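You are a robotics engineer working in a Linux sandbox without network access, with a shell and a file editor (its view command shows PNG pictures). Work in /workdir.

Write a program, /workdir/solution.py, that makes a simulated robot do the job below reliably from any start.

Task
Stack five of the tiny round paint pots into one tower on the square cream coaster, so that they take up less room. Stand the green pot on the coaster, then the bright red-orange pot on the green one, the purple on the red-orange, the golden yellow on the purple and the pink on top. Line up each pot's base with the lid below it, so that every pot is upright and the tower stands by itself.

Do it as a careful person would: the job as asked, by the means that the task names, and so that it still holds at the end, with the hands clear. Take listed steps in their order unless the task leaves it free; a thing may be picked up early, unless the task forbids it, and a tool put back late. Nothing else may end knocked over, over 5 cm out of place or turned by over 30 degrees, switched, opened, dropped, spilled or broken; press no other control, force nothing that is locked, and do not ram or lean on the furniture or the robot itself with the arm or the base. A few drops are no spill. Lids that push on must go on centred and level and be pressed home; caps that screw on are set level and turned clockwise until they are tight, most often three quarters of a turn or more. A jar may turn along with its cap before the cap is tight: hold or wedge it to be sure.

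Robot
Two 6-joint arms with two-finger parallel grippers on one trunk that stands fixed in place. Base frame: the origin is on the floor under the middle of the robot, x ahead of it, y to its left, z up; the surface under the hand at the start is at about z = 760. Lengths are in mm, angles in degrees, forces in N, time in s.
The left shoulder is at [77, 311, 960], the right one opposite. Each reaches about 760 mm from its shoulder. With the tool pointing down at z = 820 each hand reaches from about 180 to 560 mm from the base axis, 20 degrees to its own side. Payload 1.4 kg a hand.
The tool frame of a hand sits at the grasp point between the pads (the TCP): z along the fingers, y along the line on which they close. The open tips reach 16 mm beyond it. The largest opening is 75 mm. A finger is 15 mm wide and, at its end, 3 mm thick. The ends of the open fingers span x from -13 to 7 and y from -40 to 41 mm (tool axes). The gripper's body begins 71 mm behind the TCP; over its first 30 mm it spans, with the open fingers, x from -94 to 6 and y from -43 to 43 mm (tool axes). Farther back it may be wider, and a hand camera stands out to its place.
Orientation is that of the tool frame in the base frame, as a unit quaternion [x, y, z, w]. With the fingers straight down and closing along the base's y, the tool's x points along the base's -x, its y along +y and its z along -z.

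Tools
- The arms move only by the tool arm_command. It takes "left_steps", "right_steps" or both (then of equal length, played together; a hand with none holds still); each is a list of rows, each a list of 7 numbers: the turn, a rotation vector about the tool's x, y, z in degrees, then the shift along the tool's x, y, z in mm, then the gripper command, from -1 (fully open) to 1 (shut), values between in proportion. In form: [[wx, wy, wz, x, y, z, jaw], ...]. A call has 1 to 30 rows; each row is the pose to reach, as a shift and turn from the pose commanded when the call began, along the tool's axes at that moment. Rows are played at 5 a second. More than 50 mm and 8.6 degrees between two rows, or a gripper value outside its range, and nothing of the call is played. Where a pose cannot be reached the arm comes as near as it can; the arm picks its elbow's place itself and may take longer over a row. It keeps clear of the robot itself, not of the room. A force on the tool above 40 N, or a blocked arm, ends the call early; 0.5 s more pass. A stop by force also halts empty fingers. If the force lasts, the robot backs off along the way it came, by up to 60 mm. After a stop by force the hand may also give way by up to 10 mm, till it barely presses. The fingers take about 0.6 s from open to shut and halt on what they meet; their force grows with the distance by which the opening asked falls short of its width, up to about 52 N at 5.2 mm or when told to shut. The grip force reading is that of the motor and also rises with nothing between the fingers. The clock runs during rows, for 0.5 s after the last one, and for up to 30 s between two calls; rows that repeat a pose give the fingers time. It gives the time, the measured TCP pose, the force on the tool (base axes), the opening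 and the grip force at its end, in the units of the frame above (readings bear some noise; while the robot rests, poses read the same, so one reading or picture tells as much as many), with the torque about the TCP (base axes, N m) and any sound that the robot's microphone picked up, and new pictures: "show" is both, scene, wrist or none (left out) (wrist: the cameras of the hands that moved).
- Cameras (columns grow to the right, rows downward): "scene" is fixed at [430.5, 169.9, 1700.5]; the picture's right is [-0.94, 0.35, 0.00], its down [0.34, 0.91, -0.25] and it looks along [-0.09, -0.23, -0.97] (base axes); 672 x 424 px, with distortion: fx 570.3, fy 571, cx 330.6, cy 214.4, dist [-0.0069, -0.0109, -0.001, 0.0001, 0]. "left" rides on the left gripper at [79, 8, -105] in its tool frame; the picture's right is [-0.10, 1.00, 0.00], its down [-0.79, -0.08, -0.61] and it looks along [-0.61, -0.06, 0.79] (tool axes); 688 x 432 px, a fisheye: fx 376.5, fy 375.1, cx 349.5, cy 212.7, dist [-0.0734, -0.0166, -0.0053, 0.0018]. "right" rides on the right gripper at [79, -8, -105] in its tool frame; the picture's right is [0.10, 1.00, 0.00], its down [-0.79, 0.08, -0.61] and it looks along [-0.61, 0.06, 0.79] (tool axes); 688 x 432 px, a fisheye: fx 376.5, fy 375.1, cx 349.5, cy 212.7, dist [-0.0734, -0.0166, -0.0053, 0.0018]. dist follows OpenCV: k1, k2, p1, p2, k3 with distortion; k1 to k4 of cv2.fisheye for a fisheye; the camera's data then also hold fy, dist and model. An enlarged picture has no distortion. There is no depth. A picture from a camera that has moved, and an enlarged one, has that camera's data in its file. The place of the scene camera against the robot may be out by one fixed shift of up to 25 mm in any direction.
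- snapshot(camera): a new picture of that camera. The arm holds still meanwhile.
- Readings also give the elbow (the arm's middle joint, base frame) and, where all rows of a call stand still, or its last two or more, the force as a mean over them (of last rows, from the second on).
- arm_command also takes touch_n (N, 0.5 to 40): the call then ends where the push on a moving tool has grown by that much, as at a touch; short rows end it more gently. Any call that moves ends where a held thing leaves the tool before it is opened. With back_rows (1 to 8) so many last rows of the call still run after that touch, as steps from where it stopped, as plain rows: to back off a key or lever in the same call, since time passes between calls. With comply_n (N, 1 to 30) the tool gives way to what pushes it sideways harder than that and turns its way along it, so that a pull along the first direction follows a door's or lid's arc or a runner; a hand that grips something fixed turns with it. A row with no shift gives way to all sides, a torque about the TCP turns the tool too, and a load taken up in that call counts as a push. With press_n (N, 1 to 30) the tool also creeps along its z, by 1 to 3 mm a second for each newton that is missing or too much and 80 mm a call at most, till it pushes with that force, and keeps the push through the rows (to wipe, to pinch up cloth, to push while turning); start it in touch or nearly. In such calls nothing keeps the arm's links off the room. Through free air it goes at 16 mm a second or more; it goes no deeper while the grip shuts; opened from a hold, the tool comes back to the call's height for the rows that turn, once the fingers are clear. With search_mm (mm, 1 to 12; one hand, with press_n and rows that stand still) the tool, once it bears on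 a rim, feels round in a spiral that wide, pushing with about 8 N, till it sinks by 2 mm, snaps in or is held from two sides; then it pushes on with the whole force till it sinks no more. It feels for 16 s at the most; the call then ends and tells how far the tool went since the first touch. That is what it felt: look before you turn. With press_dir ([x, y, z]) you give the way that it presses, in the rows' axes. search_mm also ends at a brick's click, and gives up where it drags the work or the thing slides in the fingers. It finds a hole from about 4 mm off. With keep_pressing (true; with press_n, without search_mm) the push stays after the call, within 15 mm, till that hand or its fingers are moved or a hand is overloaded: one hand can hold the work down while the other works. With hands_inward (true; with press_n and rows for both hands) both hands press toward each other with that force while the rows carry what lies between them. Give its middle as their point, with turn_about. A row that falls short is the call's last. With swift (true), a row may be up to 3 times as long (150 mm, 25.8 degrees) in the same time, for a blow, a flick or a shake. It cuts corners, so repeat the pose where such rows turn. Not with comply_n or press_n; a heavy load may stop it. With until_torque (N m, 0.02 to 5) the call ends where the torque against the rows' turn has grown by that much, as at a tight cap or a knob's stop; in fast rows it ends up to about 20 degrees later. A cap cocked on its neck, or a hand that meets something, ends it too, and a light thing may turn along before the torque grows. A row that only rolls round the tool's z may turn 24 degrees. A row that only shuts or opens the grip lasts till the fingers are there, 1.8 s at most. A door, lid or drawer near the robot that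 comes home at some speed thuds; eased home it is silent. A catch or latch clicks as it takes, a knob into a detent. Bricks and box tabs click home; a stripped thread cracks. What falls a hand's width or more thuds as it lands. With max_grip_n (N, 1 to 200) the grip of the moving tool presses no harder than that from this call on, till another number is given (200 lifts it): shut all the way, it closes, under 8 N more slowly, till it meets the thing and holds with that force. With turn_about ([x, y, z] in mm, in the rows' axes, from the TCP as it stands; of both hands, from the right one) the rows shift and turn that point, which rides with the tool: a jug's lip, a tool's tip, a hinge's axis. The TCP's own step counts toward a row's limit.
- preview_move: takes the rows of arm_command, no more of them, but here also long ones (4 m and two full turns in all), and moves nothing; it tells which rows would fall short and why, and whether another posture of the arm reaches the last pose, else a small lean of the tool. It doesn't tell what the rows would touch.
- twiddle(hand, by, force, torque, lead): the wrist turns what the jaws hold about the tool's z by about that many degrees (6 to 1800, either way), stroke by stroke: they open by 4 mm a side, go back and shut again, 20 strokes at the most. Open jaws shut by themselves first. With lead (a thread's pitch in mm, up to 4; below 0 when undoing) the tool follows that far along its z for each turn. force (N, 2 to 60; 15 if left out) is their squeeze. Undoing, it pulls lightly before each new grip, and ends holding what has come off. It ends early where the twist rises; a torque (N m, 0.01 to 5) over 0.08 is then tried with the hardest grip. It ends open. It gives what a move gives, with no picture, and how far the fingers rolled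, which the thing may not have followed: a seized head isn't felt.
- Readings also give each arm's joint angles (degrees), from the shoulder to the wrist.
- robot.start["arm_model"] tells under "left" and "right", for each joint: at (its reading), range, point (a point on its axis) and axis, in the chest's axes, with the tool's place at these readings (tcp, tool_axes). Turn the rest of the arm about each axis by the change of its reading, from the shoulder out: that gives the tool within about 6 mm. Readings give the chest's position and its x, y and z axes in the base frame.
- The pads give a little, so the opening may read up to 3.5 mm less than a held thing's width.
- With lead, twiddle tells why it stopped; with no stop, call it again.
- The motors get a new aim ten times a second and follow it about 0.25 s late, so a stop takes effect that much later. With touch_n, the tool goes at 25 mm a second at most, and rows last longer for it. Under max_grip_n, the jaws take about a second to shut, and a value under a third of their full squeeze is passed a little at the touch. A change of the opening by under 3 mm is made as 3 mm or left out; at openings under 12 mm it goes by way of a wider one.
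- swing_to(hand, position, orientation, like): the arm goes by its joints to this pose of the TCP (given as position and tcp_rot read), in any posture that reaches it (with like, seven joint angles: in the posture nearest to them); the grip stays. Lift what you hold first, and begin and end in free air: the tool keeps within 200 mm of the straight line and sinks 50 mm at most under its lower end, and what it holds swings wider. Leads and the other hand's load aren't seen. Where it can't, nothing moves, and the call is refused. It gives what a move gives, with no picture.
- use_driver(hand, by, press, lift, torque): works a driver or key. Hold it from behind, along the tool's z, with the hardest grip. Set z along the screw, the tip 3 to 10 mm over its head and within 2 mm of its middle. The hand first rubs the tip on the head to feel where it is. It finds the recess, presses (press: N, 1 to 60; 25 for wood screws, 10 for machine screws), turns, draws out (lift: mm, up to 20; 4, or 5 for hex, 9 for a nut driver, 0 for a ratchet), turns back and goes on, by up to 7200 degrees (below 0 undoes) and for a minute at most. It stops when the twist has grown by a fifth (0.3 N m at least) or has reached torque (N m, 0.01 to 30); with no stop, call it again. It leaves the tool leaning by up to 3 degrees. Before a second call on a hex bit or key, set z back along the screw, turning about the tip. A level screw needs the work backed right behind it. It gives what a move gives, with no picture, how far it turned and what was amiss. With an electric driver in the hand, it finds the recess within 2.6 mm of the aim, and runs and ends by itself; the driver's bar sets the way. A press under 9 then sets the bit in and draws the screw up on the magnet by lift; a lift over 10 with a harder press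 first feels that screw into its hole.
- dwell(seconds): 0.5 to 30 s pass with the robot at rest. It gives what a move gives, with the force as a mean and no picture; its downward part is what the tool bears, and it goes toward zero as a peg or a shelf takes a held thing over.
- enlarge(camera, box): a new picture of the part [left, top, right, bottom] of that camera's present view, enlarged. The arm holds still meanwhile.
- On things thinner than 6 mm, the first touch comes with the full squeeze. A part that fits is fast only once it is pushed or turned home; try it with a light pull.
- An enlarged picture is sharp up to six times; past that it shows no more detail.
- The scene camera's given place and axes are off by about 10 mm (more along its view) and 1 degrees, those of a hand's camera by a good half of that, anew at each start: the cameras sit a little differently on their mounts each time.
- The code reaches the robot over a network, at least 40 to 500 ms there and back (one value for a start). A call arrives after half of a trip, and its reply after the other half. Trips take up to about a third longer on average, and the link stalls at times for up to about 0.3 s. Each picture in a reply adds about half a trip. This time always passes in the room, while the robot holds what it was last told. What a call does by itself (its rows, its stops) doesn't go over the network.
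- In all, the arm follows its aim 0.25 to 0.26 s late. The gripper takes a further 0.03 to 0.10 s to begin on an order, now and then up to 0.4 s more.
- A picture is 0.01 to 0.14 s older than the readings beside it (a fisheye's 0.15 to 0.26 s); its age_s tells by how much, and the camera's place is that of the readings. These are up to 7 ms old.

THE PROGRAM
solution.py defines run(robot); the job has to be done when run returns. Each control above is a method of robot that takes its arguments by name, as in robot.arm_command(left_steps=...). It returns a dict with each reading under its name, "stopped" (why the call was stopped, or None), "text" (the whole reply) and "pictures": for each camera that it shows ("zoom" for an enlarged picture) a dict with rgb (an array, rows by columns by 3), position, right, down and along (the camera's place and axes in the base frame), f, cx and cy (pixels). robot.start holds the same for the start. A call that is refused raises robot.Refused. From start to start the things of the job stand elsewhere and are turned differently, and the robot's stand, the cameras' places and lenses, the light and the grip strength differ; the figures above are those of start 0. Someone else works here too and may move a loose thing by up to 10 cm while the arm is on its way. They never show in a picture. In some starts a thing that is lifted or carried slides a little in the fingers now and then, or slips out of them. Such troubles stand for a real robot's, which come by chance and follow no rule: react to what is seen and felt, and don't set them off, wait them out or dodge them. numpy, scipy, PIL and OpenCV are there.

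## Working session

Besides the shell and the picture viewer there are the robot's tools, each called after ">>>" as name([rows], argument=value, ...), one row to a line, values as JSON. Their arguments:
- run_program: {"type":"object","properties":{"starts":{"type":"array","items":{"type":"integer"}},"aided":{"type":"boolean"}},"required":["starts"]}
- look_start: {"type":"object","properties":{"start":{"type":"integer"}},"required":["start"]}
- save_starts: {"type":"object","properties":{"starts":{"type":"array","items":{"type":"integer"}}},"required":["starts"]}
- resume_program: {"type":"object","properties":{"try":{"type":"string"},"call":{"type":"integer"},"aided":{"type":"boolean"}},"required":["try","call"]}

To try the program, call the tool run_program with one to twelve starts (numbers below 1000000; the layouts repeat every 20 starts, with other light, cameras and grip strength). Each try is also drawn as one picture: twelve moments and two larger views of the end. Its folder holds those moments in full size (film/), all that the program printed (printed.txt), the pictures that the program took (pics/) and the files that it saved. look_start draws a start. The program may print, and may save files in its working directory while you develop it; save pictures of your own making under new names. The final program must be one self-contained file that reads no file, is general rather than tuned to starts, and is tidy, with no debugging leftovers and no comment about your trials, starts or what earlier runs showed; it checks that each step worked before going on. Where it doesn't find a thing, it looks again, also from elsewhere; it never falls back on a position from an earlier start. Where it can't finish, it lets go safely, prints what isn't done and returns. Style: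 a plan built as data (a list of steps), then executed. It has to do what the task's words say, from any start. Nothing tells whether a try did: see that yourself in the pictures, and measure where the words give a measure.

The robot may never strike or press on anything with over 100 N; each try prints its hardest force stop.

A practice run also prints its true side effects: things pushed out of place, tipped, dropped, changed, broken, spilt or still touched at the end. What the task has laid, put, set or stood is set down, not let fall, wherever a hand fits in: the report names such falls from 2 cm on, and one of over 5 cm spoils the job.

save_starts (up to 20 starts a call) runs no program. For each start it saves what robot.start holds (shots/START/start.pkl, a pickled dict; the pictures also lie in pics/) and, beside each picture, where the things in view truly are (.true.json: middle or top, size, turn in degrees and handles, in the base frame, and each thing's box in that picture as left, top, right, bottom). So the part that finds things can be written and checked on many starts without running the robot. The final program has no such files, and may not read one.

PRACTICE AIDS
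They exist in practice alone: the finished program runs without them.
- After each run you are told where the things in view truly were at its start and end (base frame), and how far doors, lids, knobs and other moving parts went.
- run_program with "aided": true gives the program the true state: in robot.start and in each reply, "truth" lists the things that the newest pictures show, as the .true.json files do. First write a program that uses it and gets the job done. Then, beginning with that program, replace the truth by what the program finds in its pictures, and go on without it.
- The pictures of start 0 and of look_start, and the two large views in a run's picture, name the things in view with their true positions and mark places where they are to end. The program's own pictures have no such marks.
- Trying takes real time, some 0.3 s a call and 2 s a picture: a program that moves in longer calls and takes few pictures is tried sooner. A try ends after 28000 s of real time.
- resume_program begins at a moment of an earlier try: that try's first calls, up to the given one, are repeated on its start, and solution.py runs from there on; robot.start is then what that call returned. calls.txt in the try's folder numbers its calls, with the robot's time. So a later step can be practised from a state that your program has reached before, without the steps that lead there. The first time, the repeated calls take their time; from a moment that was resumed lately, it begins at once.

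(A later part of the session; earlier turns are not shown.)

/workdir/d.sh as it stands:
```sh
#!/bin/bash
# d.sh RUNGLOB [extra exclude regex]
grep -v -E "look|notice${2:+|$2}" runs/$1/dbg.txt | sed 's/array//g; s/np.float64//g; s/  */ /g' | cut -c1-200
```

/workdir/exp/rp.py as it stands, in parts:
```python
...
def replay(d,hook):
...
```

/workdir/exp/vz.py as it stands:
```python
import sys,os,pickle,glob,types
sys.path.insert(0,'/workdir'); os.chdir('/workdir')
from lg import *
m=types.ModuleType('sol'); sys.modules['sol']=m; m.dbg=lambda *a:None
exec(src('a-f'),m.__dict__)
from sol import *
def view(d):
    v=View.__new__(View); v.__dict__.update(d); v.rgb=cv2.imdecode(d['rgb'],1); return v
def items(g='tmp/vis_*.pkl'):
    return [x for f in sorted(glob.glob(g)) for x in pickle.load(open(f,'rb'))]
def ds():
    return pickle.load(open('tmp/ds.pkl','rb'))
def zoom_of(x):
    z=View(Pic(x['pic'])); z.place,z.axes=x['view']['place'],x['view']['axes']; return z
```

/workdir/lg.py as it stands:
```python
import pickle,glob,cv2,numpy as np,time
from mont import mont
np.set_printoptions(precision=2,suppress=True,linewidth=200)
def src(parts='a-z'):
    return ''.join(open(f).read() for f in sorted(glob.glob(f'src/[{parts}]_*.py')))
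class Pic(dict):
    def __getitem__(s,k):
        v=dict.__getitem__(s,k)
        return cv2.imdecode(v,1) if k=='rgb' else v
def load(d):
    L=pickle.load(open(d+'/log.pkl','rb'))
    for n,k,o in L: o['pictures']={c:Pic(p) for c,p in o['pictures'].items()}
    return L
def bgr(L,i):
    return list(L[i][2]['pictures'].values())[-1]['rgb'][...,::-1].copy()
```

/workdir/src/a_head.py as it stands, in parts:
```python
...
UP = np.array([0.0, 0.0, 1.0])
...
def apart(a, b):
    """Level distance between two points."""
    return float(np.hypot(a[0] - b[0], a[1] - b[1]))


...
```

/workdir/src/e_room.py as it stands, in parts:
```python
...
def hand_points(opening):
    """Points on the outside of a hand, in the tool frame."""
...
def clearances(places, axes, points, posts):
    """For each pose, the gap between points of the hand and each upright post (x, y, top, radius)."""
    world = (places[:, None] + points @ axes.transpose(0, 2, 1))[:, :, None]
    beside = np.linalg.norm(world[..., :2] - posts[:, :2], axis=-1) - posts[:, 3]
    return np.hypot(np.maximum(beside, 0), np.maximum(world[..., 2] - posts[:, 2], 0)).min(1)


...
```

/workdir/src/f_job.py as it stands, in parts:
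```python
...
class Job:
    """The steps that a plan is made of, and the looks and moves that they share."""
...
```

>>> run_program(starts=[116,103,144,147])

```text
start 116: the program ran to its end; ended at 424 s after 299 calls; force stops 0; side effects: none; picture: runs/025_start116/film.png
truly, at the start (base frame, mm): green paint pot middle [431.0, 64.0, 769.0], turned 135.0 degrees; square clay coaster middle [506.0, -47.0, 764.0], turned -98.0 degrees; orange paint pot middle [622.0, -99.0, 769.0], turned 135.0 degrees; purple paint pot middle [516.0, 49.0, 769.0], turned 135.0 degrees; yellow paint pot middle [403.0, -21.0, 769.0], turned 135.0 degrees; pink paint pot middle [566.0, -156.0, 769.0], turned 135.0 degrees; green paint pot lid middle [432.0, 63.0, 779.0], turned to -0.0 degrees (shut 0.0, open 150.0); yellow paint pot lid middle [403.0, -22.0, 779.0], turned to -0.0 degrees (shut 0.0, open 150.0); purple paint pot lid middle [517.0, 49.0, 779.0], turned to -0.0 degrees (shut 0.0, open 150.0); tea light carton lid middle [418.0, -364.0, 829.0], turned to -0.0 degrees (shut 0.0, open 170.0); tea light carton middle [417.0, -362.0, 794.0], turned 125.0 degrees; lid middle [477.0, -395.0, 868.0], turned 135.0 degrees; pink paint pot lid middle [566.0, -156.0, 779.0], turned to -0.0 degrees (shut 0.0, open 150.0); oil bottle middle [477.0, -395.0, 816.0], turned 135.0 degrees; toffee bag middle [560.0, -355.0, 785.0], turned 120.0 degrees; orange paint pot lid middle [623.0, -99.0, 779.0], turned to -0.0 degrees (shut 0.0, open 150.0)
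truly, at the end (base frame, mm): green paint pot middle [505.0, -47.0, 777.0], turned 125.0 degrees; square clay coaster middle [506.0, -47.0, 764.0], turned -98.0 degrees; orange paint pot middle [506.0, -47.0, 797.0], turned 135.0 degrees; purple paint pot middle [506.0, -46.0, 817.0], turned 135.0 degrees; yellow paint pot middle [507.0, -47.0, 837.0], turned 130.0 degrees; pink paint pot middle [507.0, -47.0, 857.0], turned 135.0 degrees; damp clay cup middle [276.0, -636.0, 789.0], turned 135.0 degrees; ware board middle [262.0, -643.0, 764.0], turned 135.0 degrees; wooden potter's rib middle [105.0, -643.0, 762.0], turned 155.0 degrees; damp clay bowl middle [309.0, -709.0, 785.0], turned 135.0 degrees; tea light carton lid middle [418.0, -364.0, 829.0], turned to -0.0 degrees (shut 0.0, open 170.0); lid middle [477.0, -395.0, 868.0], turned 135.0 degrees; wire loop tool middle [198.0, -733.0, 765.0], turned 139.0 degrees; rubber stamp middle [120.0, -750.0, 799.0], turned 149.0 degrees; dial middle [28.0, -707.0, 808.0], turned to 0.0 degrees (shut 0.0, open 355.0); tea light carton middle [417.0, -362.0, 794.0], turned 125.0 degrees
truly, parts that move: green paint pot lid turns from 0 (shut) to 150 (open) degrees: -0 at the start, -0 to -0 on the way, -0 at the end; yellow paint pot lid turns from 0 (shut) to 150 (open) degrees: -0 at the start, -0 to -0 on the way, -0 at the end; purple paint pot lid turns from 0 (shut) to 150 (open) degrees: -0 at the start, -0 to -0 on the way, -0 at the end; tea light carton lid turns from 0 (shut) to 170 (open) degrees: -0 at the start, -0 to -0 on the way, -0 at the end; pink paint pot lid turns from 0 (shut) to 150 (open) degrees: -0 at the start, -0 to -0 on the way, -0 at the end; orange paint pot lid turns from 0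 (shut) to 150 (open) degrees: -0 at the start, -0 to -0 on the way, -0 at the end; brown paint pot lid turns from 0 (shut) to 150 (open) degrees: -0 at the start, -0 to -0 on the way, -0 at the end; dial turns from 0 (shut) to 355 (open) degrees: 0 at the start, 0 to 0 on the way, 0 at the end
Setback at 'approach': the yellow pot is not where it was.
The five pots stand in one tower.

start 103: the program ran to its end; ended at 430 s after 286 calls; force stops 0; side effects: none; picture: runs/025_start103/film.png
truly, at the start (base frame, mm): green paint pot middle [431.0, 134.0, 769.0], turned 135.0 degrees; square clay coaster middle [537.0, 35.0, 764.0], turned -108.0 degrees; orange paint pot middle [622.0, -28.0, 769.0], turned 135.0 degrees; purple paint pot middle [516.0, 120.0, 769.0], turned 135.0 degrees; yellow paint pot middle [403.0, 49.0, 769.0], turned 135.0 degrees; pink paint pot middle [566.0, -85.0, 769.0], turned 135.0 degrees; yellow paint pot lid middle [403.0, 49.0, 779.0], turned to -0.0 degrees (shut 0.0, open 150.0); tea light carton lid middle [418.0, -293.0, 829.0], turned to -0.0 degrees (shut 0.0, open 170.0); tea light carton middle [417.0, -292.0, 794.0], turned 125.0 degrees; green paint pot lid middle [432.0, 134.0, 779.0], turned to -0.0 degrees (shut 0.0, open 150.0); lid middle [477.0, -325.0, 868.0], turned 135.0 degrees; pink paint pot lid middle [566.0, -85.0, 779.0], turned to -0.0 degrees (shut 0.0, open 150.0); oil bottle middle [477.0, -325.0, 816.0], turned 135.0 degrees; purple paint pot lid middle [517.0, 120.0, 779.0], turned to -0.0 degrees (shut 0.0, open 150.0); toffee bag middle [560.0, -285.0, 785.0], turned 120.0 degrees; orange paint pot lid middle [623.0, -29.0, 779.0], turned to -0.0 degrees (shut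 0.0, open 150.0)
truly, at the end (base frame, mm): green paint pot middle [537.0, 36.0, 777.0], turned 135.0 degrees; square clay coaster middle [537.0, 35.0, 764.0], turned -108.0 degrees; orange paint pot middle [537.0, 35.0, 797.0], turned 135.0 degrees; purple paint pot middle [537.0, 34.0, 817.0], turned 135.0 degrees; yellow paint pot middle [538.0, 34.0, 837.0], turned 132.0 degrees; pink paint pot middle [537.0, 34.0, 857.0], turned -167.0 degrees; damp clay cup middle [276.0, -565.0, 789.0], turned 135.0 degrees; ware board middle [262.0, -573.0, 764.0], turned 135.0 degrees; damp clay bowl middle [309.0, -639.0, 785.0], turned 135.0 degrees; wire loop tool middle [198.0, -662.0, 765.0], turned 139.0 degrees; wooden potter's rib middle [105.0, -572.0, 762.0], turned 155.0 degrees; rubber stamp middle [120.0, -679.0, 799.0], turned 149.0 degrees; dial middle [28.0, -636.0, 808.0], turned to 0.0 degrees (shut 0.0, open 355.0); kitchen timer middle [28.0, -636.0, 777.0], turned -165.0 degrees; round clay coaster middle [339.0, -750.0, 764.0], turned 135.0 degrees; ware card middle [194.0, -767.0, 760.0], turned 126.0 degrees
truly, parts that move: yellow paint pot lid turns from 0 (shut) to 150 (open) degrees: -0 at the start, -0 to -0 on the way, -0 at the end; tea light carton lid turns from 0 (shut) to 170 (open) degrees: -0 at the start, -0 to -0 on the way, -0 at the end; green paint pot lid turns from 0 (shut) to 150 (open) degrees: -0 at the start, -0 to -0 on the way, -0 at the end; pink paint pot lid turns from 0 (shut) to 150 (open) degrees: -0 at the start, -0 to -0 on the way, -0 at the end; purple paint pot lid turns from 0 (shut) to 150 (open) degrees: -0 at the start, -0 to -0 on the way, -0 at the end; orange paint pot lid turns from 0 (shut) to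 150 (open) degrees: -0 at the start, -0 to -0 on the way, -0 at the end; dial turns from 0 (shut) to 355 (open) degrees: 0 at the start, 0 to 0 on the way, 0 at the end; brown paint pot lid turns from 0 (shut) to 150 (open) degrees: -0 at the start, -0 to -0 on the way, -0 at the end
The five pots stand in one tower.

start 144: the program ran to its end; ended at 468 s after 340 calls; force stops 0; side effects: none; picture: runs/025_start144/film.png
truly, at the start (base frame, mm): green paint pot middle [431.0, 134.0, 769.0], turned 135.0 degrees; square clay coaster middle [479.0, 4.0, 764.0], turned -106.0 degrees; orange paint pot middle [622.0, -28.0, 769.0], turned 135.0 degrees; purple paint pot middle [516.0, 120.0, 769.0], turned 135.0 degrees; yellow paint pot middle [403.0, 49.0, 769.0], turned 135.0 degrees; pink paint pot middle [566.0, -85.0, 769.0], turned 135.0 degrees; tea light carton lid middle [418.0, -293.0, 829.0], turned to -0.0 degrees (shut 0.0, open 170.0); tea light carton middle [417.0, -292.0, 794.0], turned 125.0 degrees; lid middle [477.0, -325.0, 868.0], turned 135.0 degrees; yellow paint pot lid middle [403.0, 49.0, 779.0], turned to -0.0 degrees (shut 0.0, open 150.0); oil bottle middle [477.0, -325.0, 816.0], turned 135.0 degrees; green paint pot lid middle [432.0, 134.0, 779.0], turned to -0.0 degrees (shut 0.0, open 150.0); pink paint pot lid middle [566.0, -85.0, 779.0], turned to -0.0 degrees (shut 0.0, open 150.0); toffee bag middle [560.0, -285.0, 785.0], turned 120.0 degrees; purple paint pot lid middle [517.0, 120.0, 779.0], turned to -0.0 degrees (shut 0.0, open 150.0); orange paint pot lid middle [623.0, -29.0, 779.0], turned to -0.0 degrees (shut 0.0, open 150.0)
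truly, at the end (base frame, mm): green paint pot middle [479.0, 4.0, 777.0], turned -115.0 degrees; square clay coaster middle [479.0, 4.0, 764.0], turned -106.0 degrees; orange paint pot middle [478.0, 3.0, 797.0], turned -175.0 degrees; purple paint pot middle [478.0, 2.0, 817.0], turned 133.0 degrees; yellow paint pot middle [478.0, 2.0, 837.0], turned 135.0 degrees; pink paint pot middle [478.0, 1.0, 857.0], turned 115.0 degrees; damp clay cup middle [276.0, -565.0, 789.0], turned 135.0 degrees; ware board middle [262.0, -573.0, 764.0], turned 135.0 degrees; damp clay bowl middle [309.0, -639.0, 785.0], turned 135.0 degrees; wooden potter's rib middle [105.0, -572.0, 762.0], turned 155.0 degrees; wire loop tool middle [198.0, -662.0, 765.0], turned 139.0 degrees; rubber stamp middle [120.0, -679.0, 799.0], turned 149.0 degrees; dial middle [28.0, -636.0, 808.0], turned to 0.0 degrees (shut 0.0, open 355.0); lid middle [477.0, -325.0, 868.0], turned 135.0 degrees; tea light carton lid middle [418.0, -293.0, 829.0], turned to -0.0 degrees (shut 0.0, open 170.0); kitchen timer middle [28.0, -636.0, 777.0], turned -165.0 degrees
truly, parts that move: tea light carton lid turns from 0 (shut) to 170 (open) degrees: -0 at the start, -0 to -0 on the way, -0 at the end; yellow paint pot lid turns from 0 (shut) to 150 (open) degrees: -0 at the start, -0 to -0 on the way, -0 at the end; green paint pot lid turns from 0 (shut) to 150 (open) degrees: -0 at the start, -0 to -0 on the way, -0 at the end; pink paint pot lid turns from 0 (shut) to 150 (open) degrees: -0 at the start, -0 to -0 on the way, -0 at the end; purple paint pot lid turns from 0 (shut) to 150 (open) degrees: -0 at the start, -0 to -0 on the way, -0 at the end; orange paint pot lid turns from 0 (shut) to 150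 (open) degrees: -0 at the start, -0 to -0 on the way, -0 at the end; brown paint pot lid turns from 0 (shut) to 150 (open) degrees: -0 at the start, -0 to -0 on the way, -0 at the end; dial turns from 0 (shut) to 355 (open) degrees: 0 at the start, 0 to 0 on the way, 0 at the end
Setback at 'check': the red-orange pot is not seen to stand true.
Setback at 'approach': the purple pot is not where it was.
The five pots stand in one tower.

start 147: the program ran to its end; ended at 544 s after 357 calls; force stops 0; side effects: none; picture: runs/025_start147/film.png
truly, at the start (base frame, mm): green paint pot middle [396.0, 99.0, 769.0], turned 135.0 degrees; square clay coaster middle [491.0, -36.0, 764.0], turned 70.0 degrees; orange paint pot middle [587.0, -64.0, 769.0], turned 135.0 degrees; purple paint pot middle [481.0, 85.0, 769.0], turned 135.0 degrees; yellow paint pot middle [368.0, 14.0, 769.0], turned 135.0 degrees; pink paint pot middle [530.0, -120.0, 769.0], turned 135.0 degrees; green paint pot lid middle [396.0, 99.0, 779.0], turned to -0.0 degrees (shut 0.0, open 150.0); yellow paint pot lid middle [368.0, 14.0, 779.0], turned to -0.0 degrees (shut 0.0, open 150.0); purple paint pot lid middle [481.0, 84.0, 779.0], turned to -0.0 degrees (shut 0.0, open 150.0); tea light carton lid middle [382.0, -329.0, 829.0], turned to -0.0 degrees (shut 0.0, open 170.0); lid middle [442.0, -360.0, 868.0], turned 135.0 degrees; tea light carton middle [381.0, -327.0, 794.0], turned 125.0 degrees; pink paint pot lid middle [531.0, -121.0, 779.0], turned to -0.0 degrees (shut 0.0, open 150.0); oil bottle middle [442.0, -360.0, 816.0], turned 135.0 degrees; toffee bag middle [525.0, -320.0, 785.0], turned 120.0 degrees; orange paint pot lid middle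 [587.0, -64.0, 779.0], turned to -0.0 degrees (shut 0.0, open 150.0)
truly, at the end (base frame, mm): green paint pot middle [490.0, -38.0, 777.0], turned 125.0 degrees; square clay coaster middle [491.0, -36.0, 764.0], turned 70.0 degrees; orange paint pot middle [489.0, -38.0, 797.0], turned 135.0 degrees; purple paint pot middle [489.0, -39.0, 817.0], turned 135.0 degrees; yellow paint pot middle [489.0, -41.0, 837.0], turned 156.0 degrees; pink paint pot middle [489.0, -42.0, 857.0], turned 135.0 degrees; damp clay cup middle [241.0, -600.0, 789.0], turned 135.0 degrees; ware board middle [226.0, -608.0, 764.0], turned 135.0 degrees; damp clay bowl middle [274.0, -674.0, 785.0], turned 135.0 degrees; wire loop tool middle [163.0, -697.0, 765.0], turned 139.0 degrees; wooden potter's rib middle [70.0, -608.0, 762.0], turned 155.0 degrees; lid middle [442.0, -360.0, 868.0], turned 135.0 degrees; tea light carton lid middle [382.0, -329.0, 829.0], turned to -0.0 degrees (shut 0.0, open 170.0); rubber stamp middle [85.0, -714.0, 799.0], turned 149.0 degrees; brown paint pot lid middle [435.0, -647.0, 779.0], turned to -0.0 degrees (shut 0.0, open 150.0); brown paint pot middle [435.0, -647.0, 769.0], turned 135.0 degrees
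truly, parts that move: green paint pot lid turns from 0 (shut) to 150 (open) degrees: -0 at the start, -0 to -0 on the way, -0 at the end; yellow paint pot lid turns from 0 (shut) to 150 (open) degrees: -0 at the start, -0 to -0 on the way, -0 at the end; purple paint pot lid turns from 0 (shut) to 150 (open) degrees: -0 at the start, -0 to -0 on the way, -0 at the end; tea light carton lid turns from 0 (shut) to 170 (open) degrees: -0 at the start, -0 to -0 on the way, -0 at the end; pink paint pot lid turns from 0 (shut) to 150 (open) degrees: -0 at the start, -0 to -0 on the way, -0 at the end; orange paint pot lid turns from 0 (shut) to 150 (open) degrees: -0 at the start, -0 to -0 on the way, -0 at the end; brown paint pot lid turns from 0 (shut) to 150 (open) degrees: -0 at the start, -0 to -0 on the way, -0 at the end
Setback at 'grip': the pink pot is not where it was.
The five pots stand in one tower.
```

```bash
cd /workdir && for s in 116 103 144 147; do echo == $s; grep -E "coasters|scale|pots|TROUBLE|CHECK|Trace|tower" runs/025_start$s/dbg.txt | sed 's/array//g; s/np.float64//g; s/  */ /g' | cut -c1-260; done; cd exp; python3 a1.py '025*' 2>&1 | tail -30
```

```text
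== 116
[41] coasters [(0.58, 1.04, 521, -44), (0.57, 1.05, 521, -44), (0.57, 1.05, 521, -44), (0.57, 1.04, 521, -44)]
[41] pots {'yellow': (([420.25, -17.45]), 0.86), 'red-orange': (([635.38, -96.45]), 0.84), 'green': (([448.75, 66.55]), 0.82), 'purple': (([531.92, 51.98]), 0.81), 'pink': (([ 578.82, -151.84]), 0.77)} [521. -44. 768.]
[46] scale 1.0073978910078005
[83] CHECK green [-0.86 -0.7 -0.8 ]
[131] CHECK red-orange [ 1.03 0.5 -0.17]
[186] CHECK purple [0.07 0.72 0.15]
[194] TROUBLE the yellow pot is not where it was 
[238] CHECK yellow [ 0.21 -0.69 -0.03]
[298] CHECK pink [ 0.25 -0.43 -0.09]
== 103
[41] coasters [(0.67, 1.0, 532, 53), (0.67, 0.99, 532, 53), (0.67, 0.99, 532, 53), (0.67, 0.98, 532, 53)]
[41] pots {'yellow': (([400.69, 66.08]), 0.84), 'red-orange': (([616.22, -8.01]), 0.84), 'pink': (([561.22, -64.51]), 0.77), 'green': (([427.05, 149.89]), 0.72)} [532. 53. 768.]
[51] scale 1.0130783966591888
[92] CHECK green [-0.38 0.27 -0.23]
[132] CHECK red-orange [ 0.32 -0.06 -0.04]
[184] CHECK purple [ 0.13 -0.9 -0.13]
[228] CHECK yellow [ 0.99 -0.04 -0.01]
[284] CHECK pink [-0.94 -0.17 -0.11]
== 144
[41] coasters [(0.6, 1.04, 473, -2), (0.6, 1.03, 474, -2), (0.6, 1.03, 474, -3), (0.6, 1.03, 473, -2)]
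[41] pots {'red-orange': (([614.36, -36.39]), 0.87), 'yellow': (([399.53, 42.18]), 0.84), 'pink': (([557.86, -91.39]), 0.77), 'green': (([428.03, 125.68]), 0.65), 'purple': (([511.86, 111.13]), 0.58)} [474. -2. 768.]
[47] scale 1.0158403659994848
[89] CHECK green [-0.97 0.25 -0.36]
[148] CHECK red-orange [-2.47 -1.65 -0.09]
[148] TROUBLE the red-orange pot is not seen to stand true 
[157] tower ['green']
[205] CHECK red-orange [-0.3 -0.96 0.08]
[212] TROUBLE the purple pot is not where it was 
[256] CHECK purple [-0.11 -0.81 0.05]
[300] CHECK yellow [-0.11 0.19 -0.17]
[339] CHECK pink [-0.15 -1.02 0.05]
== 147
[40] coasters [(0.67, 1.0, 490, -32), (0.67, 0.99, 490, -32), (0.67, 0.99, 490, -32), (0.66, 1.01, 490, -32)]
[40] pots {'yellow': (([368.24, 17.31]), 0.86), 'green': (([395.3 , 101.11]), 0.82), 'red-orange': (([584.8 , -58.39]), 0.8), 'pink': (([ 528.97, -114.93]), 0.77), 'purple': (([479.68, 87.16]), 0.7)} [490. -32. 768.]
[46] scale 1.0113034712063902
[91] CHECK green [-1.67 -0.8 -0.56]
[168] CHECK red-orange [-0.63 -0.48 -0.15]
[206] CHECK purple [-0.41 -0.7 -0.09]
[253] CHECK yellow [ 0.49 -2.04 -0.27]
[267] TROUBLE the pink pot is not where it was 
[356] CHECK pink [ 0.04 -0.6 -0.08]
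runs/025_start103
 87 green  l tilt 16 pre [-2.   0.3  5.9] last [-1.6 -0.3  6.1] q 0.75 lean 0.1 miss [-0.5 -0.1  1.2] chk [-0.5  0.  -0.2] true [nan nan]
127 red-or l tilt 40 pre [-2.3 -0.8  4.5] last [-5.2 -0.4  3.4] q 0.65 lean 0.2 miss [0.6 0.  0.3] chk [ 0.3  0.1 -0. ] true [nan nan]
179 purple l tilt 20 pre [-3.8 -0.9  6.4] last [-3.6 -0.4  6.6] q 0.85 lean 0.2 miss [ 0.5 -0.8  1.5] chk [ 0.6 -0.6 -0.1] true [nan nan]
223 yellow l tilt 20 pre [-2.   1.2  6.1] last [-0.2 -0.3  9. ] q 0.83 lean 0.0 miss [0.6 0.5 0.8] chk [ 0.8  0.6 -0. ] true [nan nan]
279 pink   r tilt 36 pre [-0.9  0.   5.6] last [-0.1  0.3  7.3] q 0.58 lean 0.2 miss [0.4 0.2 0.5] chk [-0.8  0.2 -0.1] true [nan nan]
runs/025_start116
 78 green  r tilt  0 pre [-1.9  1.   5.2] last [-2.1  0.2  7.1] q 0.84 lean 0.4 miss [ 0.1 -1.1  0.1] chk [ 0.4 -1.1 -0.8] true [nan nan]
126 red-or r tilt 32 pre [-1.  -0.2  6.4] last [-1.8  0.2  5.2] q 0.66 lean 0.2 miss [1.3 0.7 1.9] chk [ 1.   0.7 -0.2] true [nan nan]
181 purple l tilt 24 pre [-2.3 -0.   5.2] last [-2.4 -0.4  6.4] q 0.81 lean 0.2 miss [-0.1  0.4  2.4] chk [-0.3  0.5  0.1] true [nan nan]
233 yellow r tilt 32 pre [-1.9  0.9  5.8] last [-0.8  0.3  6.2] q 0.67 lean 0.1 miss [ 1.2  0.1 -0.1] chk [ 0.5 -0.4 -0. ] true [nan nan]
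293 pink   r tilt 36 pre [-0.2 -0.3  6.2] last [-0.   0.3  7.6] q 0.59 lean 0.2 miss [ 1.2 -0.1  2.1] chk [ 0.2 -0.5 -0.1] true [nan nan]
runs/025_start144
 84 green  l tilt  0 pre [-2.5 -0.4  7.9] last [-1.3 -0.2  8. ] q 0.82 lean 0.2 miss [-0.4  0.8 -0.2] chk [-0.1  1.  -0.4] true [nan nan]
143 red-or r tilt 35 pre [-3.5  0.9  5.1] last [-1.8  0.4  7.7] q 0.62 lean 0.3 miss [0.4 0.2 2.1] chk [-2.5 -1.7 -0.1] true [nan nan]
200 red-or r tilt 12 pre [-1.2  0.5  8.3] last [-1.1  0.4  7.2] q 0.81 lean 0.0 miss [ 0.4 -0.7  2.5] chk [-0.6 -0.8  0.1] true [nan nan]
251 purple l tilt 20 pre [-1.9  0.8  7.1] last [-1.5 -0.2  7.2] q 0.75 lean 0.3 miss [ 0.5 -0.6  2.1] chk [ 0.3 -0.8  0. ] true [nan nan]
295 yellow l tilt 16 pre [-2.1  0.8  5.1] last [-2.2 -0.2  5. ] q 0.78 lean 0.1 miss [-0.4  0.1  0.7] chk [-0.3  0.  -0.2] true [nan nan]
334 pink   r tilt 36 pre [-1.4 -0.7  6.9] last [-1.5  0.4  7.3] q 0.62 lean 0.1 miss [ 1.  -0.9  1. ] chk [ 0.2 -0.9  0. ] true [nan nan]
runs/025_start147
 86 green  r tilt 24 pre [-1.5 -0.3  6.7] last [-1.8  0.4  7.1] q 0.73 lean 0.4 miss [-0.5  1.8  1.4] chk [-0.2  1.8 -0.6] true [nan nan]
163 red-or r tilt 31 pre [-2.3 -0.3  6.9] last [-1.4  0.5  8.1] q 0.58 lean 0.6 miss [-0.3 -0.8  0.1] chk [-0.4 -0.7 -0.2] true [nan nan]
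201 purple l tilt 20 pre [-3.8  0.1  4.6] last [-3.8 -0.4  4.7] q 0.79 lean 0.1 miss [ 0.2 -0.8  0.7] chk [ 0.2 -0.9 -0.1] true [nan nan]
248 yellow r tilt 16 pre [-2.   0.9  5.9] last [-2.2  0.4  6.5] q 0.75 lean 0.2 miss [ 0.9 -0.7  1.3] chk [ 0.9 -1.9 -0.3] true [nan nan]
351 pink   r tilt 24 pre [-2.   0.4  5.8] last [-2.2  0.4  5.8] q 0.72 lean 0.1 miss [ 0.4 -0.2  2.2] chk [ 0.3 -0.5 -0.1] true [nan nan]
```

View /workdir/runs/025_start147/film.png

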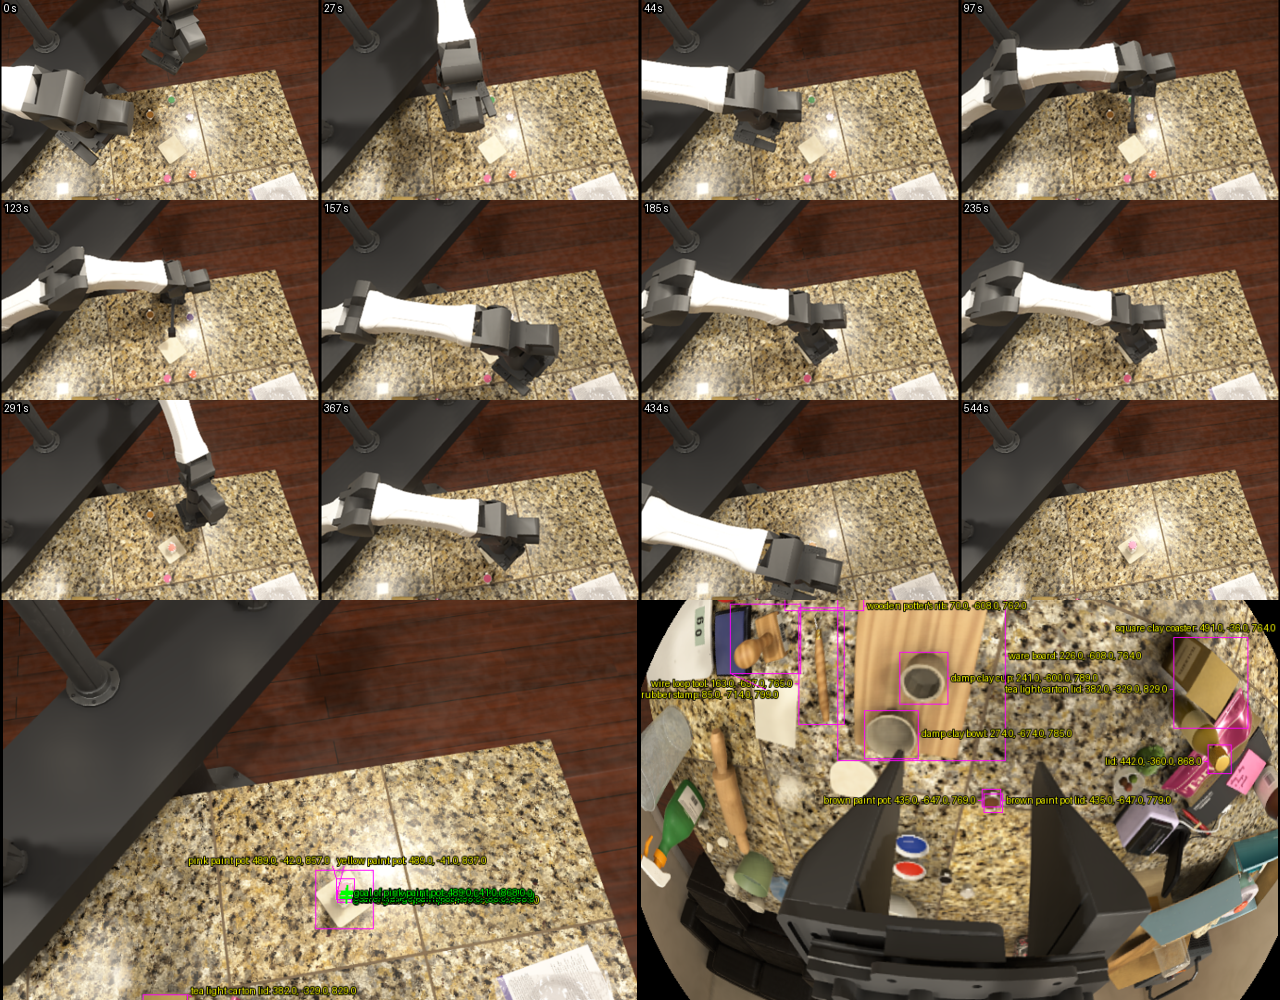

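```bash
cd /workdir && ./d.sh 025_start147 | awk -F'[][]' '$2>=253 && $2<=330' | cut -c1-220
```

```text
[253] measure None (([488.29, -37.19, 847.67]), ([ 0.49, -2.04, -0.27]), 0.77, 'yellow')
[253] CHECK yellow [ 0.49 -2.04 -0.27]
[253] STEP fetch ['pink']
[253] grip pink False [((20.2), 'left', (36.0), (-40.0), 85), ((13.5), 'right', (16.0), (-60.0), 75)]
[253] STEP approach ['pink']
[253] grip pink False [((20.2), 'left', (36.0), (-40.0), 85), ((13.5), 'right', (16.0), (-60.0), 75)]
[258] measure pink (([ 530.03, -116.13, 779.92]), ([0.34, 0.03, 0.22]), 0.88, 'pink')
[258] STEP grip ['pink']
[263] measure None (([ 530.07, -116.13, 779.84]), ([ 0.04, -0. , -0.07]), 0.89, 'pink')
[267] measure None None
[267] TROUBLE the pink pot is not where it was 
[267] STEP let_go []
[269] STEP find ['pink']
[295] measure pink None
[312] measure pink (([ 529.61, -115.73, 780.29]), ([0.31, 0.71, 0.59]), 0.81, 'pink')
[312] STEP fetch ['pink']
[312] grip pink False [((20.8), 'left', (36.0), (-40.0), 88), ((13.3), 'right', (24.0), (-30.0), 78)]
[312] STEP approach ['pink']
[312] grip pink False [((20.8), 'left', (36.0), (-40.0), 88), ((13.3), 'right', (24.0), (-30.0), 78)]
[317] measure pink (([ 529.78, -116.02, 779.97]), ([ 0.17, -0.29, -0.32]), 0.82, 'pink')
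[317] STEP grip ['pink']
[322] measure None (([ 529.79, -116.22, 779.67]), ([ 0.02, -0.2 , -0.31]), 0.85, 'pink')
[326] measure None (([ 529.84, -116.24, 779.56]), ([ 0.05, -0.02, -0.11]), 0.81, 'pink')
[326] descend [-1.06 1.41 -0.21]
[330] measure None (([ 529.92, -116.26, 779.55]), ([ 0.08, -0.02, -0.01]), 0.81, 'pink')
[330] descend [-0.04 0.38 -0.22]
```

```bash
cd /workdir && ./d.sh 025_start144 | awk -F'[][]' '$2>=110 && $2<=160' | cut -c1-220; cat exp/a1.py
```

```text
[110] measure None (([617.88, -39.6 , 779.52]), ([-0.17, 0.02, 0.08]), 0.61, 'red-orange')
[110] descend [-1.52 0.87 -0.86]
[114] held (([-1.65, 0.36, 7.54]), ([-0.58, 0.01, -0.81]), 0.7, 0.6) 24.6
[114] STEP carry ['red-orange']
[114] setting 2.7 0.0
[118] held (([-1.95, 0.4 , 7.84]), ([-0.58, 0.01, -0.81]), 0.7, 0.61) 24.6
[119] measure None (([474.74, -5.71, 787.48]), ([ 0.13, -0.08, 0.13]), 0.7, 'green')
[119] STEP stack ['red-orange']
[123] held (([-1.92, 0.39, 7.8 ]), ([-0.58, 0.01, -0.81]), 0.1, 0.63) 24.6
[123] lower 14.0 [-0.09 0.82 14.51] [0.8, 2.0, -0.1]
[127] held (([-1.89, 0.39, 7.76]), ([-0.58, 0.01, -0.81]), 0.1, 0.59) 24.6
[127] below (0.57, ([-0.08, -0.07, 0. ]))
[127] lower 5.0 [-1.18 0.28 5.09] [-2.7, -2.3, -0.6]
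[131] held (([-1.79, 0.4 , 7.63]), ([-0.58, 0.01, -0.81]), 0.2, 0.61) 24.6
[131] below (0.51, ([0.01, 0. , 0. ]))
[131] lower 1.5 [-1.46 -0.01 1.61] [-2.7, -2.9, -0.4]
[135] held (([-1.87, 0.39, 7.74]), ([-0.58, 0.01, -0.81]), 0.5, 0.59) 24.6
[135] below (0.56, ([0.06, 0.01, 0. ]))
[135] lower 1.5 [1.31 1.84 2.77] [1.5, 0.8, 0.9]
[139] held (([-1.82, 0.39, 7.68]), ([-0.58, 0.01, -0.81]), 0.0, 0.61) 24.6
[139] below (0.59, ([-0.06, 0.01, 0. ]))
[139] lower 5.0 [-0.21 0.4 4.11] [-1.4, -0.5, -0.2]
[143] held (([-1.83, 0.38, 7.68]), ([-0.58, 0.01, -0.81]), 0.3, 0.62) 24.6
[143] below (0.55, ([-0.02, -0.03, 0. ]))
[143] lower 1.5 [-0.45 0.26 2.11] [-1.0, -1.6, 0.2]
[145] STEP check ['red-orange']
[148] measure None (([472.18, -7.44, 807.39]), ([-2.47, -1.65, -0.09]), 0.82, 'red-orange')
[148] CHECK red-orange [-2.47 -1.65 -0.09]
[148] TROUBLE the red-orange pot is not seen to stand true 
[148] STEP let_go []
[150] STEP inspect []
[153] coaster (0.28294280708326175, ([475.57, -5.88, 768. ])) [475.57 -5.88 768. ]
[154] measure pink None
[155] measure yellow None
[156] measure purple None
[157] measure red-orange (([471.73, -7.46, 808.32]), ([-3.84, -1.58, 0.62]), 0.53, 'red-orange')
[157] tower ['green']
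[157] STEP find ['red-orange']
[157] STEP find ['purple']
[157] STEP find ['yellow']
[157] STEP find ['pink']
[157] STEP fetch ['red-orange']
[157] grip red-orange False [((2.0), 'left', (16.0), (-30.0), 87), ((0.6), 'right', (12.0), (-20.0), 77)]
[157] STEP approach ['red-orange']
[157] grip red-orange False [((2.0), 'left', (16.0), (-30.0), 87), ((0.6), 'right', (12.0), (-20.0), 77)]
from vz import *
N={'green':'green','orange':'red-orange','purple':'purple','yellow':'yellow','pink':'pink'}
def truth(L,i):
    return {N[t['name'].split()[0]]:np.array(t['centre']) for t in L[i][2].get('truth',[]) if t['name'].endswith('paint pot') and t['name'].split()[0] in N}
for d in sorted(glob.glob('runs/'+sys.argv[1])):
    L=load(d); V=pickle.load(open(d+'/vis.pkl','rb')); print(d)
    for k,x in enumerate(V):
        if x['kind']=='held' and k+1<len(V) and V[k+1]['kind']=='measure' and V[k+1]['span']==14 and V[k+1]['i']-x['i']>2 and V[k+1]['result']:
            p,A=x['pose']; y=V[k+1]
            j=k
            while not(V[j]['kind']=='measure' and V[j]['span']==8): j-=1
            g=V[j]; pre=(g['result']['centre']-g['pose'][0])@g['pose'][1]
            first=V[j+1]['result']; first=first and (first['centre']-V[j+1]['pose'][0])@V[j+1]['pose'][1]
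            last=(x['result']['centre']-p)@A
            f=unit(-A[:,0]*[1,1,0]); B=np.array([f,np.cross(UP,f),UP])
            T=truth(L,y['i']); tr=T[x['name']]-T[x['tower'][-1]] if x['tower'] and x['tower'][-1] in T else np.full(3,np.nan)
            base=x['result']['centre']-RING_HEIGHT*x['result']['normal']
            print(f"{x['i']:3} {x['name'][:6]:6} {x['side'][0]} tilt {lean(-A[:,2]):2.0f} pre",pre.round(1),'last',last.round(1),f"q {x['result']['quality']:.2f} lean {lean(x['result']['normal']):.1f} miss",(B@(base-x['top'])).round(1),'chk',(B@(y['result']['centre']-x['top']-19.7*UP)).round(1),'true',(B@tr)[:2].round(1))
```

```bash
cd /workdir && grep -n -E "^\[(26[3-9]|27[0-9]|28[0-9]|29[0-9]|30[0-9]|31[0-2])\]" runs/025_start147/dbg.txt | cut -c1-150; cat v.py; python3 - <<'E'
import pickle
L=pickle.load(open('runs/025_start147/log.pkl','rb'))
for i in range(258,313):
    n,k,o=L[i]
    print(i,n,{a:b for a,b in k.items() if 'steps' not in a},o.get('right_position'),list(o['pictures']))
E
```

```text
203:[263] measure None (array([ 530.07, -116.13,  779.84]), array([ 0.04, -0.  , -0.07]), 0.89, 'pink')
204:[266] look 311
205:[267] measure None None
206:[267] TROUBLE the pink pot is not where it was 
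207:[267] STEP let_go []
208:[269] STEP find ['pink']
209:[272] look 332
210:[275] look 346
211:[287] look 312
212:[291] look 334
213:[294] look 380
214:[295] measure pink None
215:[298] look 432
216:[302] look 359
217:[305] look 318
218:[308] look 349
219:[311] look 363
220:[312] measure pink (array([ 529.61, -115.73,  780.29]), array([0.31, 0.71, 0.59]), 0.81, 'pink')
221:[312] STEP fetch ['pink']
222:[312] grip pink False [(np.float64(20.8), 'left', np.float64(36.0), np.float64(-40.0), 88), (np.float64(13.3), 'right', np.float64(24.0), np.float
223:[312] STEP approach ['pink']
224:[312] grip pink False [(np.float64(20.8), 'left', np.float64(36.0), np.float64(-40.0), 88), (np.float64(13.3), 'right', np.float64(24.0), np.float
import sys
from lg import *
d=sys.argv[1]; d=d if '/' in d else glob.glob(f'runs/{d}')[0]
L=load(d); cols=int(sys.argv[2]); W=int(sys.argv[3]); idx=[int(x) for x in sys.argv[4:]]
mont([bgr(L,i) for i in idx],cols,W=W,labels=idx)
258 enlarge {'camera': 'right', 'box': [264, 47, 433, 217]} None ['zoom']
259 arm_command {} [529.4, -118.2, 804.7] []
260 arm_command {} [529.6, -119.2, 801.0] []
261 dwell {'seconds': 0.5} [529.3, -119.2, 800.5] []
262 snapshot {'camera': 'right'} None ['right']
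263 enlarge {'camera': 'right', 'box': [291, 101, 421, 231]} None ['zoom']
264 arm_command {} [529.4, -118.8, 783.3] []
265 dwell {'seconds': 0.5} [529.2, -118.7, 783.1] []
266 snapshot {'camera': 'right'} None ['right']
267 enlarge {'camera': 'right', 'box': [290, 135, 419, 265]} None ['zoom']
268 arm_command {} [526.2, -119.7, 798.4] []
269 arm_command {} [526.5, -119.3, 800.2] []
270 arm_command {} [475.6, -141.9, 918.0] []
271 dwell {'seconds': 0.5} [475.6, -142.0, 918.1] []
272 snapshot {'camera': 'right'} None ['right']
273 arm_command {} [504.3, -173.8, 927.6] []
274 dwell {'seconds': 0.5} [504.3, -173.8, 927.6] []
275 snapshot {'camera': 'right'} None ['right']
276 arm_command {} [235.9, -526.1, 1009.9] []
277 enlarge {'camera': 'scene', 'box': [208, 132, 464, 292]} None ['zoom']
278 enlarge {'camera': 'scene', 'box': [208, 0, 464, 160]} None ['zoom']
279 enlarge {'camera': 'scene', 'box': [208, 264, 464, 424]} None ['zoom']
280 enlarge {'camera': 'scene', 'box': [0, 132, 256, 292]} None ['zoom']
281 enlarge {'camera': 'scene', 'box': [0, 264, 256, 424]} None ['zoom']
282 enlarge {'camera': 'scene', 'box': [416, 132, 672, 292]} None ['zoom']
283 enlarge {'camera': 'scene', 'box': [416, 0, 672, 160]} None ['zoom']
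284 enlarge {'camera': 'scene', 'box': [416, 264, 672, 424]} None ['zoom']
285 arm_command {} [474.9, -144.3, 926.5] []
286 dwell {'seconds': 0.5} [474.9, -144.3, 926.6] []
287 snapshot {'camera': 'right'} None ['right']
288 arm_command {} [233.8, -524.5, 1006.5] []
289 arm_command {} [233.8, -524.4, 1006.6] []
290 dwell {'seconds': 0.5} [233.7, -524.4, 1006.6] []
291 snapshot {'camera': 'left'} None ['left']
292 arm_command {} [233.7, -524.4, 1006.6] []
293 dwell {'seconds': 0.5} [233.7, -524.3, 1006.6] []
294 snapshot {'camera': 'left'} None ['left']
295 enlarge {'camera': 'left', 'box': [94, 211, 204, 321]} None ['zoom']
296 arm_command {} [233.6, -524.3, 1006.6] []
297 dwell {'seconds': 0.5} [233.6, -524.3, 1006.7] []
298 snapshot {'camera': 'left'} None ['left']
299 arm_command {} [233.5, -524.2, 1006.7] []
300 arm_command {} [330.8, -65.4, 943.7] []
301 dwell {'seconds': 0.5} [330.9, -65.3, 943.7] []
302 snapshot {'camera': 'right'} None ['right']
303 arm_command {} [352.2, 4.6, 936.4] []
304 dwell {'seconds': 0.5} [352.3, 4.6, 936.4] []
305 snapshot {'camera': 'right'} None ['right']
306 arm_command {} [422.7, -66.0, 933.4] []
307 dwell {'seconds': 0.5} [422.7, -66.0, 933.4] []
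308 snapshot {'camera': 'right'} None ['right']
309 arm_command {} [492.5, -53.1, 933.3] []
310 dwell {'seconds': 0.5} [492.5, -53.1, 933.2] []
311 snapshot {'camera': 'right'} None ['right']
312 enlarge {'camera': 'right', 'box': [194, 0, 304, 110]} None ['zoom']
```

```bash
cd /workdir && python3 v.py 025_start147 3 520 263 267 272 275 287 312
```

```text
(no output)
```

View /workdir/tmp/a.png

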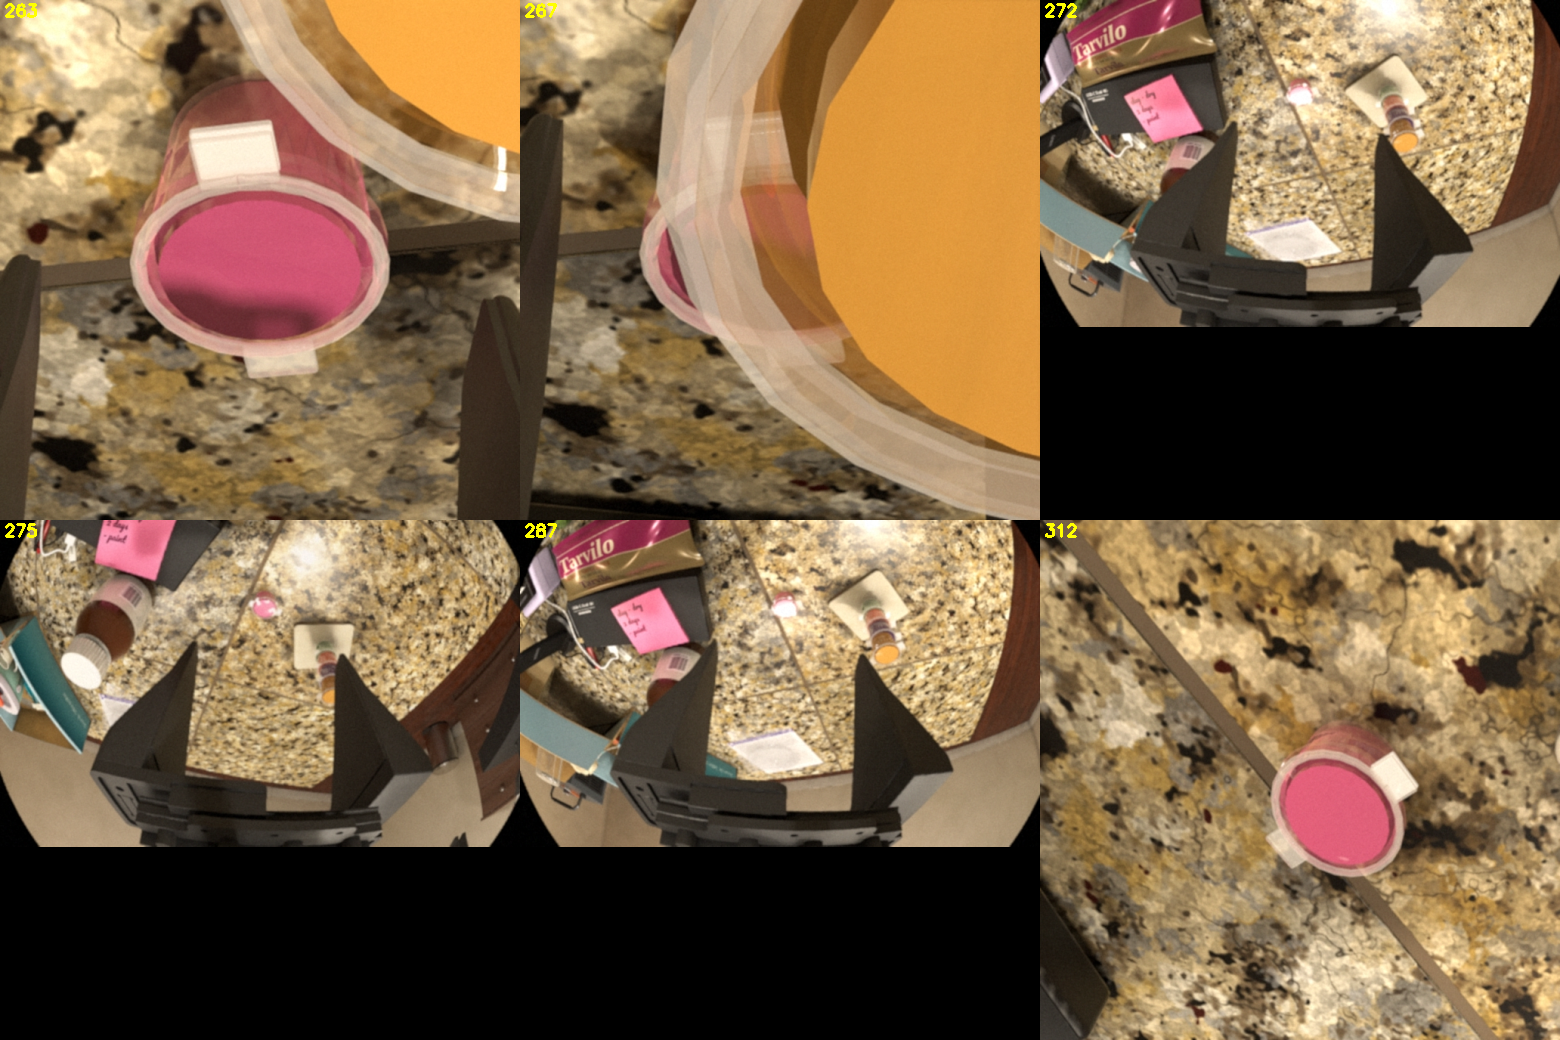

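```bash
cd /workdir && cat exp/rp.py; cat exp/vz.py; cat ed.py
```

```text
# replay a logged run with its own solution.py; collect every view with the lid candidates
import sys,os,pickle,types,glob,numpy as np,cv2
os.chdir('/workdir')
def replay(d,hook):
    s=open(d+'/solution.py').read(); s=s[:s.index('# ---- dev recorder')]
    m=types.ModuleType('sol'); sys.modules['sol']=m; m.dbg=lambda *a:None; m.print=lambda *a:None
    exec(s,m.__dict__)
    L=pickle.load(open(d+'/log.pkl','rb'))
    class Done(BaseException): pass
    class R:
        class Refused(Exception): pass
        i=0
        def get(s,i):
            o=dict(L[i][2]); o['pictures']={c:{**p,'rgb':cv2.imdecode(p['rgb'],1)} for c,p in o['pictures'].items()}; return o
        def __getattr__(s,n):
            def g(**k):
                s.i+=1
                if s.i>=len(L) or L[s.i][0]!=n: print('diverged',d,s.i); raise Done
                return s.get(s.i)
            return g
    r=R(); r.start=r.get(0); m.Done=Done; hook(m,r)
    try: m.run(r)
    except Done: pass
import sys,os,pickle,glob,types
sys.path.insert(0,'/workdir'); os.chdir('/workdir')
from lg import *
m=types.ModuleType('sol'); sys.modules['sol']=m; m.dbg=lambda *a:None
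exec(src('a-f'),m.__dict__)
from sol import *
def view(d):
    v=View.__new__(View); v.__dict__.update(d); v.rgb=cv2.imdecode(d['rgb'],1); return v
def items(g='tmp/vis_*.pkl'):
    return [x for f in sorted(glob.glob(g)) for x in pickle.load(open(f,'rb'))]
def ds():
    return pickle.load(open('tmp/ds.pkl','rb'))
def zoom_of(x):
    z=View(Pic(x['pic'])); z.place,z.axes=x['view']['place'],x['view']['axes']; return z
def sub(f,a,b,n=1):
    s=open(f).read(); assert s.count(a)==n,(f,a,s.count(a)); open(f,'w').write(s.replace(a,b))
def block(f,start,end,new):
    s=open(f).read(); i=s.index(start); j=s.index(end,i); open(f,'w').write(s[:i]+new+s[j:])
A,B,C,D,R,F=['src/'+n+'.py' for n in('a_head','b_view','c_things','d_arm','e_room','f_job')]
```

```bash
cd /workdir/exp && cat > g1.py <<'E'
from vz import *
out=[]
for d in sorted(glob.glob('runs/0[12]*')):
    try: V=pickle.load(open(d+'/vis.pkl','rb'))
    except Exception: continue
    for x in V:
        if x['kind']=='measure' and x['span']==8 and x['tower'] and apart(x['expected'],x['top'])>20:
            p,A=x['pose']; post=np.array([[*x['top']+UP,20]])
            P=hand_points(46)
            g=[clearances(p[None],A[None],q[None],post)[0,0] for q in P]
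            cam=x['view']['place']; line=cam+np.linspace(0,1,20)[:,None]*(x['expected']-cam)
            s=clearances(np.zeros((1,3)),np.eye(3)[None],line,post)[0,0]
            out.append((round(min(g),1),round(s,1),d[5:],x['i'],P[np.argmin(g)].round(),len(x['tower']),x['result'] and round(x['result']['quality'],2)))
out.sort(key=lambda o:o[0]); seen=set()
for o in out:
    k=(o[2],o[5])
    if k not in seen and (o[0]<22 or o[1]<12): print(*o); seen.add(k)
print(len(out))
E
python3 g1.py
```

```text
9.0 27.5 020_start51 104 [  98.   22. -103.] 1 0.63
16.5 31.7 018_start24 97 [  98.   22. -103.] 1 0.6
17.0 0.0 025_start147 267 [  68.   22. -103.] 4 None
17.4 28.2 015_start7 273 [  68.   22. -103.] 4 0.8
18.1 30.5 024_start107 251 [  68.   22. -103.] 4 0.81
18.7 35.9 024_start124 112 [  98.   22. -103.] 1 0.64
18.7 38.6 025_start144 106 [  98.   22. -103.] 1 0.6
18.9 49.4 015_start31 183 [  6. -50. -65.] 4 0.67
20.9 16.9 018_start23 76 [  98.    0. -103.] 1 0.48
21.0 71.8 020_start55 256 [-14.  50. -65.] 4 0.85
21.6 47.5 025_start116 212 [-46.  38. -31.] 3 0.71
22.2 8.6 025_start103 106 [  98.    0. -103.] 1 0.66
22.8 9.0 024_start103 106 [  98.    0. -103.] 1 0.68
348
```

```bash
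cd /workdir/exp && cat > g2.py <<'E'
from rp import *
import copy
d='runs/'+sys.argv[1]; at=int(sys.argv[2])
def hook(m,r):
    real=m.Job.choose_grip
    def cg(s,name,far=False):
        if r.i>=at:
            T=s.table
            pickle.dump(dict(name=name,pots={n:l.__dict__ for n,l in T.pots.items()},tower=T.tower,coaster=T.coaster,clutter=T.clutter,open=T.open,arms=[(a.shift,a.twist) for a in s.arms],arm=s.arm.side,start=r.start),open('tmp/state.pkl','wb'))
            raise m.Done
        return real(s,name,far)
    m.Job.choose_grip=cg
replay(d,hook)
E
time python3 g2.py 025_start147 253
```

```text
diverged runs/025_start147 153
real	1m30.599s
user	1m28.267s
sys	0m4.032s
```

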